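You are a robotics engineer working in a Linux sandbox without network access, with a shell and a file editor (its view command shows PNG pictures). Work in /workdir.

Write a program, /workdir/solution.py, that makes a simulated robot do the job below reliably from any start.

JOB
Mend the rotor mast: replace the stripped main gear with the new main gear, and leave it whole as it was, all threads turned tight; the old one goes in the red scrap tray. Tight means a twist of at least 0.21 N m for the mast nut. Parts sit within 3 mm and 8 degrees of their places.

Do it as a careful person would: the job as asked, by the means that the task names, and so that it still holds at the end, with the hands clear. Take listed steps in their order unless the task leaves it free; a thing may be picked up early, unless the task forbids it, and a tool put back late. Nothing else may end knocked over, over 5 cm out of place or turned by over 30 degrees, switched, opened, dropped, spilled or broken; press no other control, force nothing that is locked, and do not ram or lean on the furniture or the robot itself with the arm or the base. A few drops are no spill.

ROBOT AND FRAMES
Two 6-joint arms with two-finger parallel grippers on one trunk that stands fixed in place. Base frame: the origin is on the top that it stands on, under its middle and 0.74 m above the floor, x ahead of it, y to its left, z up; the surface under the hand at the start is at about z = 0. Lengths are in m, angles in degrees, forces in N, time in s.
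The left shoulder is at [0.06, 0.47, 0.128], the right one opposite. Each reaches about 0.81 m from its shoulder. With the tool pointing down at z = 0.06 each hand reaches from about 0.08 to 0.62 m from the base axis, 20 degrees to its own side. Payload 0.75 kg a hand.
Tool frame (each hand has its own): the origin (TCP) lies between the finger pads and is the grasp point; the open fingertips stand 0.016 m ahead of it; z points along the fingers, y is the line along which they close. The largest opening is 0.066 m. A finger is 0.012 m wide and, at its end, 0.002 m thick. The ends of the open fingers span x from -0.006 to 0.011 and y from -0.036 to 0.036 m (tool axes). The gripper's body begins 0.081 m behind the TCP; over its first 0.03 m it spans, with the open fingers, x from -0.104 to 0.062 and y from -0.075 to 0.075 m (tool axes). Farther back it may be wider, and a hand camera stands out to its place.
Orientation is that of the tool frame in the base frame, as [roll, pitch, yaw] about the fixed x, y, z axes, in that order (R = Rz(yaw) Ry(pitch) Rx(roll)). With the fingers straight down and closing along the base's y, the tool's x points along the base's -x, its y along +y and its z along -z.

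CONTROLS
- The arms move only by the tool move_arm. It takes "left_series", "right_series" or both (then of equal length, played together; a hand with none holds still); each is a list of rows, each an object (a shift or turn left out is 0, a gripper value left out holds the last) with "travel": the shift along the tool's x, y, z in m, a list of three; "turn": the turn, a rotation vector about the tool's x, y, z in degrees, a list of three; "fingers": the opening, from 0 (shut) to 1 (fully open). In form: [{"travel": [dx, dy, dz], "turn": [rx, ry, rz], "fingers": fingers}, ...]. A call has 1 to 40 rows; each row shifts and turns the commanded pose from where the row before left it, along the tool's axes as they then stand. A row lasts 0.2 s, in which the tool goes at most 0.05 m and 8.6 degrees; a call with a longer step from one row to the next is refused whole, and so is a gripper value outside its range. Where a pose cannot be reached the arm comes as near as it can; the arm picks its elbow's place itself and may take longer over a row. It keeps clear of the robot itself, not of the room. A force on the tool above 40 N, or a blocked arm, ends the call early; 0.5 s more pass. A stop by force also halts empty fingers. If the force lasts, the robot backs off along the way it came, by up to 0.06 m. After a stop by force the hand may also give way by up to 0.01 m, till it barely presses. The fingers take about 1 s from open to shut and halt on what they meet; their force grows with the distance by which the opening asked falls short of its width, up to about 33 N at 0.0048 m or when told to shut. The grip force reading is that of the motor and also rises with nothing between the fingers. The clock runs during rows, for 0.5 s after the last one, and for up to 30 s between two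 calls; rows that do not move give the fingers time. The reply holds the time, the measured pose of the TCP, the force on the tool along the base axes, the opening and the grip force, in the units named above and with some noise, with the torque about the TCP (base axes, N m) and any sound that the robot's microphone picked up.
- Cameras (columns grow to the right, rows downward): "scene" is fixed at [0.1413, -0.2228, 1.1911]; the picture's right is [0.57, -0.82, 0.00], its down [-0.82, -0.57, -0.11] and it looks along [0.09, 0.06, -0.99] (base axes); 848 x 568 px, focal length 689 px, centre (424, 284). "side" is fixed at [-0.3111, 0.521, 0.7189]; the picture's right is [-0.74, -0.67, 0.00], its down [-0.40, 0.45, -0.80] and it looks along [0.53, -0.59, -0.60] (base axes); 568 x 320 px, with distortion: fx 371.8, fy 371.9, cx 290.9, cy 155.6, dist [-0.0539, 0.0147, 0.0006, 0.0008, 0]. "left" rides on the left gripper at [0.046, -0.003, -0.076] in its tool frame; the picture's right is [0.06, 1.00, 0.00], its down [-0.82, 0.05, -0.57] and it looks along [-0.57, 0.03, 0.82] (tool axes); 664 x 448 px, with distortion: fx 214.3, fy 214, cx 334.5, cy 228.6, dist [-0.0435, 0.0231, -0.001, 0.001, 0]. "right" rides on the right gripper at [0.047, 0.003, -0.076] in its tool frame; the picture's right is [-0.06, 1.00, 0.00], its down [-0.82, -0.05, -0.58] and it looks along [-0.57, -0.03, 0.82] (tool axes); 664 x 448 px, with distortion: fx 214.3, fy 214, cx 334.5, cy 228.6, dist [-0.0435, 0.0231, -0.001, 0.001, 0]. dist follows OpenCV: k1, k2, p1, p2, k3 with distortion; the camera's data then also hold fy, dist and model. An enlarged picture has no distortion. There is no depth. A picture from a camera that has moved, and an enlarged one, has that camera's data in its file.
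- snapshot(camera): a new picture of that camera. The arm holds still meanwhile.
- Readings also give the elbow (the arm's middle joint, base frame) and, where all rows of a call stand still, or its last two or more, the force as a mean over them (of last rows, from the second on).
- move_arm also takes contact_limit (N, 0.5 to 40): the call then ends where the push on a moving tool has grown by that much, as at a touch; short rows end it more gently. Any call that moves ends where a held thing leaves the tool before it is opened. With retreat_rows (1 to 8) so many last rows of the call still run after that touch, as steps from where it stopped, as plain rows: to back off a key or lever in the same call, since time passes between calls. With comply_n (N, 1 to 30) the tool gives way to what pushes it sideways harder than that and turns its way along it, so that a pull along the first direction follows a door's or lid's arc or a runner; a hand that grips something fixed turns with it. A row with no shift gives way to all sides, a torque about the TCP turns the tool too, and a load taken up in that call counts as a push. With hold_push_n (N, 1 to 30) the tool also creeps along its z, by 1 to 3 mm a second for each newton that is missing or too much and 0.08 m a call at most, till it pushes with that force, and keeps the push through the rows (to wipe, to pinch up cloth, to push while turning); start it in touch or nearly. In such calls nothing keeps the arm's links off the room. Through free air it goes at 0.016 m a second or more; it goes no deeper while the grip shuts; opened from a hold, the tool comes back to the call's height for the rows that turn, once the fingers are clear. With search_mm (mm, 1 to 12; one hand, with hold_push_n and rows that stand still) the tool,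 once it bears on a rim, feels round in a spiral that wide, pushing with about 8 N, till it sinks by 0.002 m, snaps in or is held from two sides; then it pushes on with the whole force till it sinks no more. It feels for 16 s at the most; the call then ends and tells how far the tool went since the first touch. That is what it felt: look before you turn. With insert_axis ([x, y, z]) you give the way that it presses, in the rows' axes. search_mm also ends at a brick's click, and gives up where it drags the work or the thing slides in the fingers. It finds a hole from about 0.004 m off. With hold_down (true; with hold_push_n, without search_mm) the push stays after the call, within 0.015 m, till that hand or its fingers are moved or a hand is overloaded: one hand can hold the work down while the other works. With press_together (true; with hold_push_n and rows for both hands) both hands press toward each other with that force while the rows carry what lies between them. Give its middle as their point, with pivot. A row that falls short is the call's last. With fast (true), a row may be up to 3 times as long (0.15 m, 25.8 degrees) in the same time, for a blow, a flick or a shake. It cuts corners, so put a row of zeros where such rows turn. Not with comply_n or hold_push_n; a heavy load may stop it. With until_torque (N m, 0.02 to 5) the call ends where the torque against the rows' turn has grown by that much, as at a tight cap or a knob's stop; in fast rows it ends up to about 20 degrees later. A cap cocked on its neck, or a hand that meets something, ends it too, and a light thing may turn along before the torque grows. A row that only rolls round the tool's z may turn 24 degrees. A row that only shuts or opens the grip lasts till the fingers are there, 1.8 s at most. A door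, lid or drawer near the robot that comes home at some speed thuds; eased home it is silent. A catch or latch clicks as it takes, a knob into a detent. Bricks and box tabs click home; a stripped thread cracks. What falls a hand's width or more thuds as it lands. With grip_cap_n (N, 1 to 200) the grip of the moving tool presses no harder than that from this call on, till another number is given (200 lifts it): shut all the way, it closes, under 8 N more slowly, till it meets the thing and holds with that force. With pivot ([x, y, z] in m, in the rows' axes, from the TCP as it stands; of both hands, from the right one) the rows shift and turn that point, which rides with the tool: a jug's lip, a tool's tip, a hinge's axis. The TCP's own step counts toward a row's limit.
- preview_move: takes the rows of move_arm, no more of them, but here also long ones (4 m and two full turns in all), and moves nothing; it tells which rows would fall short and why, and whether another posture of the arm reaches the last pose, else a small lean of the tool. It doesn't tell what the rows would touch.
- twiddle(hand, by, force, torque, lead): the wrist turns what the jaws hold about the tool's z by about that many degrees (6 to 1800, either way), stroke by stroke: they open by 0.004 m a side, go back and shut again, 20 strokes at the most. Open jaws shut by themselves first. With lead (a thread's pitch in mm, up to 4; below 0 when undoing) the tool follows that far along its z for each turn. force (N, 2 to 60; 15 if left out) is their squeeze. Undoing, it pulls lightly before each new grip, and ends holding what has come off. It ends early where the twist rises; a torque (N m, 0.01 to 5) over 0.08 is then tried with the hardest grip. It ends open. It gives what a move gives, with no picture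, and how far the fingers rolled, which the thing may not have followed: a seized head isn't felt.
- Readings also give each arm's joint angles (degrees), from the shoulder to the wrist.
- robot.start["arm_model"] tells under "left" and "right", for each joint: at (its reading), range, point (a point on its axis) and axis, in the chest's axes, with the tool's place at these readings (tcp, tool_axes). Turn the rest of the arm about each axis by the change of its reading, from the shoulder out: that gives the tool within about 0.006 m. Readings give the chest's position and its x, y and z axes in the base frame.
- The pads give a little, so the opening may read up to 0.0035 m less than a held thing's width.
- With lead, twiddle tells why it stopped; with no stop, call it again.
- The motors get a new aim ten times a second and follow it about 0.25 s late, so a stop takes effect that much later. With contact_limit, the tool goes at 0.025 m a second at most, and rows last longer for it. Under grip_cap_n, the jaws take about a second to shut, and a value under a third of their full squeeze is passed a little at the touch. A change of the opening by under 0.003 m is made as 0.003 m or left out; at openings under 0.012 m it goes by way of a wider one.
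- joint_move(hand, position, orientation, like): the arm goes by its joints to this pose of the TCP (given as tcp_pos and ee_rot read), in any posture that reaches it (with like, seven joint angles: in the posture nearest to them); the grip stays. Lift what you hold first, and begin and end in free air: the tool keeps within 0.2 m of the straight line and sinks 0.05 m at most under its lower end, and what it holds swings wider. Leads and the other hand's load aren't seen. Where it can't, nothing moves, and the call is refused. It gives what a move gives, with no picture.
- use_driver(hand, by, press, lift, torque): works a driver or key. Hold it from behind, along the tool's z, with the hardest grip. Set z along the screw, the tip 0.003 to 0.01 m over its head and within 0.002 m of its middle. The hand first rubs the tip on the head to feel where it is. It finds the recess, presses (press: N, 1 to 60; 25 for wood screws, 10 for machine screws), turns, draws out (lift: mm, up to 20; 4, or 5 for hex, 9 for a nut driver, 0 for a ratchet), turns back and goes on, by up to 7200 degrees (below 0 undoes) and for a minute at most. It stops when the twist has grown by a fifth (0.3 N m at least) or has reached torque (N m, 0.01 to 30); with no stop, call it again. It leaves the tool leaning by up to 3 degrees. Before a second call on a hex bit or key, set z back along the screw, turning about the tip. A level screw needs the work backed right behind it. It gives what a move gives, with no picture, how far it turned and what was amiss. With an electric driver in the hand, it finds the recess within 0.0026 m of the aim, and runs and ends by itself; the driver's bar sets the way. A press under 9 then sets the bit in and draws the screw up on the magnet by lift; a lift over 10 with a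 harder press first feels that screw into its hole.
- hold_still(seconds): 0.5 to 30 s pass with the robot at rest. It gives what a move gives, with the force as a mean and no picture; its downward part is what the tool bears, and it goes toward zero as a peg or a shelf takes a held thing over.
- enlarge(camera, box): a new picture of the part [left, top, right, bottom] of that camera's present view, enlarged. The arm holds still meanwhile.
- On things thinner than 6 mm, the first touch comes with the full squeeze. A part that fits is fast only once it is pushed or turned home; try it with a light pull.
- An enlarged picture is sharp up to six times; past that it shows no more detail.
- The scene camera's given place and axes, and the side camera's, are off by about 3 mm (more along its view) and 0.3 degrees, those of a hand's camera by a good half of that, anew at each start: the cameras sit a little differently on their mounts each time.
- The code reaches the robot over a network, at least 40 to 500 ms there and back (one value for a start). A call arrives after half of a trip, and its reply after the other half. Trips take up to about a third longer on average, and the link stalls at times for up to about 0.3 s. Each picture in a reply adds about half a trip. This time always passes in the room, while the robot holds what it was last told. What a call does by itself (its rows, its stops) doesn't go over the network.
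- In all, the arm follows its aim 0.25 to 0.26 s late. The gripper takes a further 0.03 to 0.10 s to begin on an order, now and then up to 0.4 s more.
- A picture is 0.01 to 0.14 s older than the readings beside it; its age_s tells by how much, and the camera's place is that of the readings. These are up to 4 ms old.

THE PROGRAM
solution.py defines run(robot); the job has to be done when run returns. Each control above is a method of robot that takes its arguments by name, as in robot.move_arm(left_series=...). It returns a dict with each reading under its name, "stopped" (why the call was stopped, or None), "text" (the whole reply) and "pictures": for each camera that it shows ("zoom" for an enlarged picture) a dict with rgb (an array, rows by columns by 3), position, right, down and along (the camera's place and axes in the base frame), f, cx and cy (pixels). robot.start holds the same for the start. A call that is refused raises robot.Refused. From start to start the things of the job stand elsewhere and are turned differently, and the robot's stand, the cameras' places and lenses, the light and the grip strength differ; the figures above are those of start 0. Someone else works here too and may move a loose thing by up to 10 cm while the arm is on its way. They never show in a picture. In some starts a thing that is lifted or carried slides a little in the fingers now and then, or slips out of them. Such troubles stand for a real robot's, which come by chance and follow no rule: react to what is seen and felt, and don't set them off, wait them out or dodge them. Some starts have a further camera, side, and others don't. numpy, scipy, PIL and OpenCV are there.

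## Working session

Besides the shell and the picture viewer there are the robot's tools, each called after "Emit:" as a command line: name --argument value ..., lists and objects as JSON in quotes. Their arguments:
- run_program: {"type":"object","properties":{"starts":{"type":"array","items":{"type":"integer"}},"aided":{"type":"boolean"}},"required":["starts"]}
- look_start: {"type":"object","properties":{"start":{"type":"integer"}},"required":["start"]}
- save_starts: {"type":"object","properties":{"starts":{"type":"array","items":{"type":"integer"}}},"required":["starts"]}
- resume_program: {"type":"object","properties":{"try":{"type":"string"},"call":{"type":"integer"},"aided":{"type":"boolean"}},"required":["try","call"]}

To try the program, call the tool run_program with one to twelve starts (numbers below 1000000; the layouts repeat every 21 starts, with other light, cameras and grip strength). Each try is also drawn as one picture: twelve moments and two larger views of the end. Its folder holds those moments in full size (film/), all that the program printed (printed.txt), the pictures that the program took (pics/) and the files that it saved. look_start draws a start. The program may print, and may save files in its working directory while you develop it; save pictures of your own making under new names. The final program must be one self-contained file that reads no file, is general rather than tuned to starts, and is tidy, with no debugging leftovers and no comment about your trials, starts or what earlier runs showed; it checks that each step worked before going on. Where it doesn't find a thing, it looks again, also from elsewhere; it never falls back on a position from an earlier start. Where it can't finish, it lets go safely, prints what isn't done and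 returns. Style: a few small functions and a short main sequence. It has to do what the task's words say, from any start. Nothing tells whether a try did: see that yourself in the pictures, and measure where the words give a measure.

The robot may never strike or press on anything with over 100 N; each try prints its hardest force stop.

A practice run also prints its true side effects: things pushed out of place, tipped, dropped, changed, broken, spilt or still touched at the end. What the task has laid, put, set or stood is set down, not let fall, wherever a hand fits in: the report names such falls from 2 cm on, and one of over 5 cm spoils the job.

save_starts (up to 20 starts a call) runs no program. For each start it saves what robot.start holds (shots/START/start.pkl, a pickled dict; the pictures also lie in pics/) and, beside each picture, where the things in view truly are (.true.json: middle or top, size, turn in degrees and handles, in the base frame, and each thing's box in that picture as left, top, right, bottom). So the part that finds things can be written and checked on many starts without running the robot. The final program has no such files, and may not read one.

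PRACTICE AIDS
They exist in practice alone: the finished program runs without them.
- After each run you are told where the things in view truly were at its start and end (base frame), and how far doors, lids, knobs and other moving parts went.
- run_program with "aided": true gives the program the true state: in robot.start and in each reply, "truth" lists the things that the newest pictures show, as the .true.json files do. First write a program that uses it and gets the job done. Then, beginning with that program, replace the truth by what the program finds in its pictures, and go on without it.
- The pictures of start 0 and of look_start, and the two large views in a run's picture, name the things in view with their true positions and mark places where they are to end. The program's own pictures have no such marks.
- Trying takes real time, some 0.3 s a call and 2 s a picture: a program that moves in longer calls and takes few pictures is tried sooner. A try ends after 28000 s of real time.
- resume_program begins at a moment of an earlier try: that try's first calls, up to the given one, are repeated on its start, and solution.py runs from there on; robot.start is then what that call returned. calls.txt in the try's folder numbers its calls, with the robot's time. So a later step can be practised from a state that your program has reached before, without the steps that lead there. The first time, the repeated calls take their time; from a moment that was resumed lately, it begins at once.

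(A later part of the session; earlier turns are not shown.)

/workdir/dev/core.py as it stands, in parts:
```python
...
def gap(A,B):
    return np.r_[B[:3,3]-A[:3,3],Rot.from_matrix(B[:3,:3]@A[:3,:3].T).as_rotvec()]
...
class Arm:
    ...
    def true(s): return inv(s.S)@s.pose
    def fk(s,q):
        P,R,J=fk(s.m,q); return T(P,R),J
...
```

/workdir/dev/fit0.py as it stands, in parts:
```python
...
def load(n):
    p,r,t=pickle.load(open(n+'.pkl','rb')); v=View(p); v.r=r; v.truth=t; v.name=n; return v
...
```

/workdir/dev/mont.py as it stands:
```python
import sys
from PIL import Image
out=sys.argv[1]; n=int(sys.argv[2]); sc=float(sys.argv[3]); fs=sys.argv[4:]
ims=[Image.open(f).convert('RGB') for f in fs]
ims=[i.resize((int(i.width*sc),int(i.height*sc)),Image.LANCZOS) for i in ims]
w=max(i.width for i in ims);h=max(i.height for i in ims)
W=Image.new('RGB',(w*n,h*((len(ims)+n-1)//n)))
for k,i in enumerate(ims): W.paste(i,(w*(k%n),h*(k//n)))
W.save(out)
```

```bash
cd /workdir/dev; cat > k3.py <<'E'
from core import *
import sys
st=pickle.load(open('../shots/1/start.pkl','rb')); m=st['arm_model']['right']
def FK(q): P,R,J=fk(m,q); return T(P,R),J
def ik(A,q):
    for _ in range(6):
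        B,J=FK(q); q=q+np.degrees(J.T@np.linalg.solve(J@J.T+1e-7*np.eye(6),gap(B,A)))
    return q
pose=lambda r:T(r['right_tcp_pos'],Rot.from_euler('xyz',r['right_ee_rot'],degrees=True).as_matrix())
C=pose(st); q=np.array(st['right_joint angles']); qr=ik(C,q)
log=pickle.load(open('../runs/013_start1/log.pkl','rb'))
for i,(n,k,r,t) in enumerate(log):
    if 'right_series' not in k: continue
    Q=[ik(C,q)]
    for row in k['right_series']:
        C=C@T(row.get('travel',[0,0,0]),Rv(row.get('turn',[0,0,0]))); q=ik(C,q); Q.append(q)
    q1=ik(pose(r),q)
    j=[0,1,3,5]
    print(i,len(Q)-1,'moved',(q1-qr)[j].round(2),'peak-read',(Q[-2]-q1)[j].round(2),'end-read',(Q[-1]-q1)[j].round(2),r['right_wrist_force']); qr=q1
E
python k3.py
```

```text
1 15 moved [ 24.51  24.93 -26.42   1.66] peak-read [-1.09 -1.88  2.61 -0.78] end-read [ 0.08  0.52 -0.64  0.03] [-3.8, -7.8, -5.4]
2 4 moved [ -2.21  -3.55  17.53 -13.62] peak-read [-0.35 -1.97  0.57 -0.28] end-read [-0.2  -1.17  0.14 -0.07] [2.7, 5.0, 2.5]
3 3 moved [-0.44 -1.65  0.5   0.25] peak-read [-0.23 -2.    0.75 -0.46] end-read [-0.07 -1.21  0.33 -0.36] [-1.0, -0.1, -0.9]
4 3 moved [ 0.07 -0.09  0.2  -0.25] peak-read [ 0.15 -1.55  0.74 -0.6 ] end-read [-0.   -1.16  0.32 -0.4 ] [1.2, 2.1, 0.4]
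5 1 moved [ 0.13  0.01 -0.01  0.04] peak-read [-0.13 -1.17  0.33 -0.44] end-read [-0.13 -1.17  0.33 -0.44] [2.5, 3.2, 1.6]
6 6 moved [  8.55   7.06 -25.12  17.5 ] peak-read [-0.2   0.42 -0.57 -0.05] end-read [-0.35 -0.39 -0.15 -0.26] [-1.3, -4.2, -3.2]
7 3 moved [-0.36  1.05 -1.35  0.6 ] peak-read [-0.44  0.41 -0.08 -0.31] end-read [-0.3  -0.4   0.36 -0.53] [-3.8, -9.5, -7.3]
8 3 moved [ 0.05 -0.03  0.21 -0.31] peak-read [-0.2  -0.64  1.08 -0.69] end-read [-0.29 -0.39  0.66 -0.49] [0.5, 1.5, 2.6]
9 1 moved [-0.    0.17 -0.04 -0.12] peak-read [-0.29 -0.56  0.71 -0.36] end-read [-0.29 -0.56  0.71 -0.36] [1.7, 4.0, 4.5]
10 4 moved [-5.56  0.94  5.07 -5.44] peak-read [-0.56  0.42  0.41 -0.19] end-read [-0.43 -0.39 -0.    0.01] [-0.6, 0.0, -0.3]
11 3 moved [-0.26  0.13 -1.29  0.93] peak-read [-0.47  0.26  0.24 -0.39] end-read [-0.32 -0.45  0.66 -0.59] [-4.3, -8.6, -5.7]
12 3 moved [-0.   -0.07  1.13 -1.24] peak-read [-0.06 -1.07  0.6  -0.15] end-read [-0.21 -0.43  0.17  0.05] [-1.0, -2.4, -0.8]
13 1 moved [-0.    0.01 -0.03  0.02] peak-read [-0.21 -0.44  0.2   0.03] end-read [-0.21 -0.44  0.2   0.03] [-1.5, -3.3, -1.2]
14 4 moved [-2.4   2.93  3.2  -5.77] peak-read [-0.17 -0.07  1.46 -0.75] end-read [-0.03 -0.87  1.03 -0.54] [-2.8, -4.5, -2.4]
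15 3 moved [ 0.15  0.06  1.59 -1.25] peak-read [ 0.11 -2.15  0.63 -0.03] end-read [-0.03 -1.35  0.22  0.16] [5.0, 8.9, 3.9]
16 3 moved [-0.03 -0.45 -0.66  1.11] peak-read [-0.03 -2.17 -0.37 -0.02] end-read [-0.02 -1.38  0.07 -0.24] [3.6, 3.9, 1.5]
17 1 moved [ 0.01  0.   -0.08  0.08] peak-read [-0.03 -1.39  0.15 -0.32] end-read [-0.03 -1.39  0.15 -0.32] [-2.5, -3.2, -3.6]
18 5 moved [ -3.3  -11.72   6.32   4.24] peak-read [-0.56 -1.73  0.32  0.29] end-read [-0.4  -0.93 -0.11  0.09] [2.4, 4.9, 3.4]
19 3 moved [-0.43  0.02 -0.64  0.9 ] peak-read [-0.36  0.36 -0.29 -0.13] end-read [-0.22 -0.44  0.13 -0.33] [-0.4, -1.6, -0.9]
20 3 moved [ 0.12  0.07  0.62 -0.96] peak-read [0.02 0.81 0.13 0.03] end-read [-0.14 -0.01 -0.27  0.22] [-0.2, 0.5, 0.8]
21 1 moved [ 0.   -0.01  0.03 -0.02] peak-read [-0.14  0.   -0.3   0.24] end-read [-0.14  0.   -0.3   0.24] [0.6, 0.4, -0.2]
22 5 moved [10.45  7.6  -8.35  1.74] peak-read [ 0.04  0.7  -0.66  0.03] end-read [-0.11 -0.1  -0.25 -0.17] [-4.6, -7.4, -5.4]
23 3 moved [-0.   -0.   -0.02 -0.52] peak-read [-0.15 -0.66  0.13 -0.27] end-read [-0.12 -0.15 -0.17 -0.06] [0.5, -0.1, 2.3]
24 3 moved [ 0.02  0.09 -0.14  0.14] peak-read [-0.17 -0.77  0.43  0.1 ] end-read [-0.15 -0.28  0.04 -0.1 ] [-0.8, -0.6, -0.7]
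25 1 moved [ 0.  0. -0.  0.] peak-read [-0.15 -0.28  0.04 -0.1 ] end-read [-0.15 -0.28  0.04 -0.1 ] [-0.7, -0.8, -0.7]
26 7 moved [ -7.03  -7.21  19.89 -11.96] peak-read [-0.32 -1.62  0.14 -0.07] end-read [-0.16 -0.82 -0.28  0.13] [-0.6, 0.0, -1.0]
27 5 moved [-0.03 -0.3  -0.58  0.45] peak-read [-0.19 -1.91 -0.44  0.11] end-read [-0.15 -1.11 -0.02 -0.09] [1.9, 3.4, 0.6]
28 5 moved [-0.09 -0.53  0.52 -0.54] peak-read [-0.02 -1.67  0.14  0.03] end-read [-0.05 -0.87 -0.29  0.23] [-0.1, 0.5, -1.3]
29 1 moved [ 0.01 -0.06 -0.03  0.31] peak-read [-0.07 -0.82 -0.25 -0.08] end-read [-0.07 -0.82 -0.25 -0.08] [-1.0, -2.1, -2.1]
30 8 moved [  8.77   7.92 -26.38  18.16] peak-read [-0.2   0.4  -0.53 -0.08] end-read [-0.35 -0.41 -0.1  -0.29] [-2.6, -7.7, -6.4]
31 5 moved [-0.43  0.46  0.08 -0.58] peak-read [-0.42  0.39  0.38 -0.13] end-read [-0.29 -0.43  0.    0.05] [-1.0, -3.8, -1.1]
32 5 moved [ 0.04  0.04 -0.15  0.66] peak-read [-0.16 -0.91  0.69 -0.09] end-read [-0.27 -0.51  0.27 -0.29] [-0.7, -0.3, 0.8]
33 1 moved [-0.03  0.02 -0.12  0.23] peak-read [-0.24 -0.54  0.39 -0.51] end-read [-0.24 -0.54  0.39 -0.51] [-3.8, -7.6, -6.3]
34 6 moved [-5.66  1.1   4.65 -6.12] peak-read [-0.39  0.35  0.49 -0.34] end-read [-0.25 -0.47  0.11 -0.16] [-2.2, -3.0, -2.1]
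35 5 moved [-0.1   0.08 -0.73  0.47] peak-read [-0.23 -0.93  0.25 -0.13] end-read [-0.18 -0.59  0.66 -0.33] [-1.1, -1.4, 0.0]
36 5 moved [ 0.04 -0.    0.92 -0.43] peak-read [-0.01 -1.5   0.69 -0.26] end-read [-0.14 -0.7   0.28 -0.06] [1.9, 0.4, 1.0]
37 1 moved [-0.04 -0.06  0.08  0.12] peak-read [-0.11 -0.64  0.2  -0.18] end-read [-0.11 -0.64  0.2  -0.18] [-2.9, -5.3, -4.9]
38 6 moved [-2.4   2.99  2.96 -6.3 ] peak-read [-0.13 -0.35  1.63 -0.86] end-read [ 0.01 -1.16  1.21 -0.66] [-2.2, -2.4, -1.3]
39 5 moved [ 0.04 -0.41  2.26 -1.4 ] peak-read [ 0.22 -2.07  0.37  0.06] end-read [ 0.07 -1.27 -0.04  0.26] [2.0, 3.3, 0.5]
40 5 moved [ 0.11  0.02 -1.75  1.34] peak-read [ 0.14 -2.2   0.03  0.05] end-read [ 0.03 -1.41  0.47 -0.16] [4.6, 6.9, 4.0]
41 1 moved [ 0.02 -0.05  0.1  -0.19] peak-read [ 0.   -1.36  0.37  0.02] end-read [ 0.   -1.36  0.37  0.02] [4.2, 7.1, 2.9]
42 7 moved [ -3.55 -11.52   6.61   4.85] peak-read [-0.36 -1.8   0.36  0.45] end-read [-0.2  -1.   -0.04  0.24] [3.9, 7.5, 4.0]
43 5 moved [-0.15  0.06 -0.2   0.28] peak-read [-0.26 -0.01 -0.48  0.27] end-read [-0.13 -0.81 -0.07  0.07] [0.7, 0.0, -1.1]
44 5 moved [ 0.06 -0.04 -0.   -0.04] peak-read [ 0.04  0.23 -0.23 -0.26] end-read [-0.11 -0.57 -0.09 -0.06] [-1.2, -2.5, -2.6]
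45 1 moved [ 0.01  0.01 -0.07  0.06] peak-read [-0.12 -0.58 -0.02 -0.12] end-read [-0.12 -0.58 -0.02 -0.12] [-0.8, -1.6, -1.8]
46 7 moved [10.66  7.44 -8.6   1.17] peak-read [-0.15  0.12  0.23 -0.46] end-read [-0.3  -0.69  0.66 -0.67] [0.1, 1.1, 1.6]
47 5 moved [-0.34 -0.09  1.59 -1.29] peak-read [-0.41 -1.48  0.25 -0.16] end-read [-0.25 -0.68 -0.19  0.04] [1.3, 1.7, 0.4]
48 5 moved [-0.03  0.12 -1.41  1.12] peak-read [-0.1  -0.82 -0.03 -0.18] end-read [-0.18 -0.8   0.39 -0.38] [-0.1, -0.3, -0.4]
49 1 moved [-0.01 -0.08  0.13 -0.27] peak-read [-0.17 -0.71  0.27 -0.11] end-read [-0.17 -0.71  0.27 -0.11] [2.8, 4.4, 3.2]
50 10 moved [ -6.91  -7.53  20.55 -12.35] peak-read [-0.38 -1.62 -0.09  0.22] end-read [-0.22 -0.82 -0.51  0.42] [2.1, 4.2, 2.2]
51 8 moved [-0.07 -0.11 -1.11  0.86] peak-read [-0.25 -1.67 -0.59  0.27] end-read [-0.18 -0.88 -0.15  0.07] [1.6, 3.8, 0.3]
52 8 moved [ 0.03 -0.07  0.33 -0.53] peak-read [-0.09 -1.55  0.31  0.05] end-read [-0.17 -0.88 -0.11  0.25] [2.6, 5.8, 2.9]
53 1 moved [ 0.01 -0.06  0.09 -0.03] peak-read [-0.18 -0.82 -0.2   0.28] end-read [-0.18 -0.82 -0.2   0.28] [1.0, 1.4, -1.0]
54 11 moved [  8.42   7.85 -26.53  18.6 ] peak-read [-0.08  0.4  -0.43  0.12] end-read [-0.23 -0.4  -0.01 -0.08] [2.5, 4.7, 5.0]
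55 8 moved [-0.06  0.18  0.7  -0.45] peak-read [-0.41  0.49  0.24 -0.31] end-read [-0.27 -0.32 -0.17 -0.11] [-3.1, -7.6, -5.9]
56 8 moved [-0.08  0.53 -0.94  0.41] peak-read [-0.31 -0.03  0.17 -0.66] end-read [-0.23 -0.78  0.6  -0.56] [-2.3, -6.2, -4.7]
57 1 moved [-0.04 -0.11  0.25 -0.3 ] peak-read [-0.19 -0.66  0.36 -0.26] end-read [-0.19 -0.66  0.36 -0.26] [0.6, 2.1, 2.0]
58 9 moved [-5.66  0.72  4.72 -5.53] peak-read [-0.31  0.32  0.62 -0.31] end-read [-0.17 -0.49  0.21 -0.11] [1.0, 2.5, 1.5]
59 8 moved [-0.02  0.3  -0.28  0.38] peak-read [-0.1   0.11 -0.03 -0.16] end-read [-0.14 -0.69  0.38 -0.36] [-2.0, -4.9, -2.9]
60 8 moved [ 0.06 -0.19  0.54 -0.85] peak-read [-0.1  -1.5   0.45  0.03] end-read [-0.16 -0.7   0.02  0.24] [0.9, 0.7, -0.5]
61 1 moved [ 0.01  0.06 -0.16  0.28] peak-read [-0.17 -0.76  0.18 -0.04] end-read [-0.17 -0.76  0.18 -0.04] [0.7, 2.4, 1.5]
62 9 moved [-2.26  2.37  4.14 -6.41] peak-read [-0.42  0.12  0.69 -0.45] end-read [-0.28 -0.68  0.27 -0.24] [0.1, -0.7, -0.6]
63 8 moved [-0.31  0.07  0.23 -0.44] peak-read [-0.24 -0.08  0.53 -0.2 ] end-read [-0.1  -0.69  0.12 -0.01] [3.4, 5.5, 3.7]
64 8 moved [ 0.24 -0.06 -0.35  0.36] peak-read [-0.01 -0.76 -0.09  0.08] end-read [-0.16 -0.64  0.33 -0.12] [3.0, 4.9, 3.3]
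65 1 moved [-0.   -0.    0.03 -0.02] peak-read [-0.16 -0.63  0.3  -0.1 ] end-read [-0.16 -0.63  0.3  -0.1 ] [-0.6, -1.0, -0.8]
66 10 moved [ -3.7  -10.62   6.12   5.36] peak-read [-0.3  -1.89  0.68 -0.11] end-read [-0.14 -1.09  0.26 -0.31] [-0.8, 1.0, -0.5]
67 8 moved [ 0.31 -0.43 -0.27 -0.29] peak-read [-0.22 -1.96  0.67 -0.47] end-read [-0.37 -1.16  0.56 -0.26] [0.6, 1.9, 0.5]
68 8 moved [-0.56 -0.15  0.9  -0.15] peak-read [-0.19 -1.68  0.36  0.05] end-read [-0.03 -1.07 -0.05 -0.07] [1.9, 2.1, 0.9]
69 1 moved [ 0.03  0.01 -0.08  0.06] peak-read [-0.06 -1.08  0.02 -0.13] end-read [-0.06 -1.08  0.02 -0.13] [1.4, 1.0, 1.0]
70 10 moved [11.04  7.06 -8.8   0.76] peak-read [-0.12 -0.08 -0.17  0.26] end-read [-0.27 -0.89  0.26  0.06] [1.1, 5.8, 3.4]
71 8 moved [-0.57  0.02  0.61  0.49] peak-read [-0.21  0.02  0.47 -0.11] end-read [-0.06 -0.78  0.03 -0.3 ] [-3.6, -5.4, -4.4]
72 8 moved [ 0.14  0.01 -0.68 -0.32] peak-read [ 0.16  0.13  0.03 -0.53] end-read [ 0.   -0.68  0.47 -0.34] [-2.4, -6.1, -4.5]
73 1 moved [ 0.02  0.09 -0.16  0.12] peak-read [-0.02 -0.77  0.63 -0.46] end-read [-0.02 -0.77  0.63 -0.46] [-0.3, -0.1, 0.0]
```

```bash
cd /workdir/runs/005_start1; python ../../dev/mont.py ../../dev/b.png 3 0.9 la.png la_z.png lb_z.png lb.png s_g.png s.png; cd /workdir; python - <<'E'
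import json,glob
for s in range(20):
    f=glob.glob(f'shots/{s}/pics/*scene.true.json')[0]; t=json.load(open(f)); t=t['things'] if isinstance(t,dict) else t
    print(s,[(x['name'],[round(c,2) for c in x.get('centre',x.get('top',[0,0,0]))],x.get('size'),x.get('yaw')) for x in t if x['name'] not in('mast nut','rotor head','swashplate','bearing block','stripped main gear','mast stand','rotor project board','red scrap tray','scrap tray','blue tool box lid')])
E
```

```text
0 [('main gear', [0.27, 0.26, 0.02], [0.112, 0.112, 0.028], -121.0), ('red scrap tray inside', [0.28, -0.33, 0.01], [0.14, 0.14], -90.0), ('rotor leaflet', [0.57, -0.41, 0.13], [0.42, 0.193, 0.265], -92.0)]
1 [('main gear', [0.28, 0.22, 0.02], [0.112, 0.112, 0.028], 128.0), ('red scrap tray inside', [0.28, -0.33, 0.01], [0.14, 0.14], -90.0), ('blue tool box', [0.63, 0.35, 0.12], [0.26, 0.2, 0.23], 65.0), ('rotor leaflet', [0.57, -0.43, 0.13], [0.42, 0.193, 0.265], -90.0)]
2 [('main gear', [0.27, 0.19, 0.02], [0.112, 0.112, 0.028], -150.0), ('red scrap tray inside', [0.28, -0.33, 0.01], [0.14, 0.14], -90.0), ('rotor leaflet', [0.6, -0.39, 0.13], [0.42, 0.193, 0.265], -90.0)]
3 [('main gear', [0.33, 0.21, 0.02], [0.112, 0.112, 0.028], -52.0), ('red scrap tray inside', [0.28, -0.33, 0.01], [0.14, 0.14], -90.0), ('rotor leaflet', [0.58, -0.4, 0.13], [0.42, 0.193, 0.265], -88.0)]
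4 [('main gear', [0.25, 0.15, 0.02], [0.112, 0.112, 0.028], -162.0), ('red scrap tray inside', [0.28, -0.33, 0.01], [0.14, 0.14], -90.0), ('blue tool box', [0.63, 0.35, 0.12], [0.26, 0.2, 0.23], 65.0), ('blue tool box latch', [0.75, 0.39, 0.24], None, None), ('rotor leaflet', [0.58, -0.4, 0.13], [0.42, 0.193, 0.265], -87.0)]
5 [('main gear', [0.32, 0.23, 0.02], [0.112, 0.112, 0.028], -158.0), ('red scrap tray inside', [0.28, -0.33, 0.01], [0.14, 0.14], -90.0), ('blue tool box', [0.63, 0.35, 0.12], [0.26, 0.2, 0.23], 65.0), ('rotor leaflet', [0.61, -0.39, 0.13], [0.42, 0.193, 0.265], -91.0)]
6 [('main gear', [0.25, 0.23, 0.02], [0.112, 0.112, 0.028], 139.0), ('red scrap tray inside', [0.28, -0.33, 0.01], [0.14, 0.14], -90.0), ('rotor leaflet', [0.59, -0.41, 0.13], [0.42, 0.193, 0.265], -95.0), ('blue tool box', [0.63, 0.35, 0.12], [0.26, 0.2, 0.23], 65.0)]
7 [('main gear', [0.19, 0.17, 0.02], [0.112, 0.112, 0.028], 89.0), ('red scrap tray inside', [0.28, -0.33, 0.01], [0.14, 0.14], -90.0), ('blue tool box', [0.63, 0.35, 0.12], [0.26, 0.2, 0.23], 65.0), ('rotor leaflet', [0.6, -0.41, 0.13], [0.42, 0.193, 0.265], -92.0)]
8 [('main gear', [0.29, 0.18, 0.02], [0.112, 0.112, 0.028], -123.0), ('red scrap tray inside', [0.28, -0.33, 0.01], [0.14, 0.14], -90.0), ('blue tool box', [0.63, 0.35, 0.12], [0.26, 0.2, 0.23], 65.0), ('rotor leaflet', [0.59, -0.4, 0.13], [0.42, 0.193, 0.265], -96.0)]
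9 [('main gear', [0.25, 0.19, 0.02], [0.112, 0.112, 0.028], -146.0), ('red scrap tray inside', [0.28, -0.33, 0.01], [0.14, 0.14], -90.0), ('blue tool box', [0.63, 0.35, 0.12], [0.26, 0.2, 0.23], 65.0), ('rotor leaflet', [0.59, -0.39, 0.13], [0.42, 0.193, 0.265], -86.0)]
10 [('main gear', [0.34, 0.19, 0.02], [0.112, 0.112, 0.028], 11.0), ('red scrap tray inside', [0.28, -0.33, 0.01], [0.14, 0.14], -90.0), ('blue tool box', [0.63, 0.35, 0.12], [0.26, 0.2, 0.23], 65.0), ('blue tool box latch', [0.75, 0.39, 0.24], None, None), ('rotor leaflet', [0.61, -0.39, 0.13], [0.42, 0.193, 0.265], -89.0)]
11 [('main gear', [0.19, 0.21, 0.02], [0.112, 0.112, 0.028], -154.0), ('red scrap tray inside', [0.28, -0.33, 0.01], [0.14, 0.14], -90.0), ('blue tool box', [0.63, 0.35, 0.12], [0.26, 0.2, 0.23], 65.0), ('rotor leaflet', [0.59, -0.41, 0.13], [0.42, 0.193, 0.265], -84.0)]
12 [('main gear', [0.23, 0.14, 0.02], [0.112, 0.112, 0.028], -115.0), ('red scrap tray inside', [0.28, -0.33, 0.01], [0.14, 0.14], -90.0), ('blue tool box', [0.63, 0.35, 0.12], [0.26, 0.2, 0.23], 65.0), ('rotor leaflet', [0.61, -0.37, 0.13], [0.42, 0.193, 0.265], -89.0)]
13 [('main gear', [0.29, 0.22, 0.02], [0.112, 0.112, 0.028], 71.0), ('red scrap tray inside', [0.28, -0.33, 0.01], [0.14, 0.14], -90.0), ('rotor leaflet', [0.58, -0.41, 0.13], [0.42, 0.193, 0.265], -88.0), ('blue tool box', [0.63, 0.35, 0.12], [0.26, 0.2, 0.23], 65.0)]
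14 [('main gear', [0.23, 0.17, 0.02], [0.112, 0.112, 0.028], 48.0), ('red scrap tray inside', [0.28, -0.33, 0.01], [0.14, 0.14], -90.0), ('blue tool box', [0.63, 0.35, 0.12], [0.26, 0.2, 0.23], 65.0), ('rotor leaflet', [0.61, -0.39, 0.13], [0.42, 0.193, 0.265], -91.0)]
15 [('main gear', [0.32, 0.18, 0.02], [0.112, 0.112, 0.028], 168.0), ('red scrap tray inside', [0.28, -0.28, 0.01], [0.14, 0.14], -90.0), ('blue tool box', [0.63, 0.4, 0.12], [0.26, 0.2, 0.23], 65.0)]
16 [('main gear', [0.3, 0.15, 0.02], [0.112, 0.112, 0.028], -25.0), ('red scrap tray inside', [0.28, -0.33, 0.01], [0.14, 0.14], -90.0), ('blue tool box', [0.63, 0.35, 0.12], [0.26, 0.2, 0.23], 65.0), ('rotor leaflet', [0.59, -0.4, 0.13], [0.42, 0.193, 0.265], -87.0)]
17 [('main gear', [0.21, 0.07, 0.02], [0.112, 0.112, 0.028], -70.0), ('red scrap tray inside', [0.28, -0.33, 0.01], [0.14, 0.14], -90.0), ('blue tool box', [0.63, 0.35, 0.12], [0.26, 0.2, 0.23], 65.0), ('rotor leaflet', [0.59, -0.39, 0.13], [0.42, 0.193, 0.265], -95.0)]
18 [('main gear', [0.21, 0.14, 0.02], [0.112, 0.112, 0.028], -74.0), ('red scrap tray inside', [0.28, -0.33, 0.01], [0.14, 0.14], -90.0), ('blue tool box', [0.63, 0.35, 0.12], [0.26, 0.2, 0.23], 65.0), ('rotor leaflet', [0.6, -0.41, 0.13], [0.42, 0.193, 0.265], -86.0)]
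19 [('main gear', [0.19, 0.21, 0.02], [0.112, 0.112, 0.028], 94.0), ('red scrap tray inside', [0.28, -0.33, 0.01], [0.14, 0.14], -90.0), ('rotor leaflet', [0.6, -0.39, 0.13], [0.42, 0.193, 0.265], -92.0)]
```

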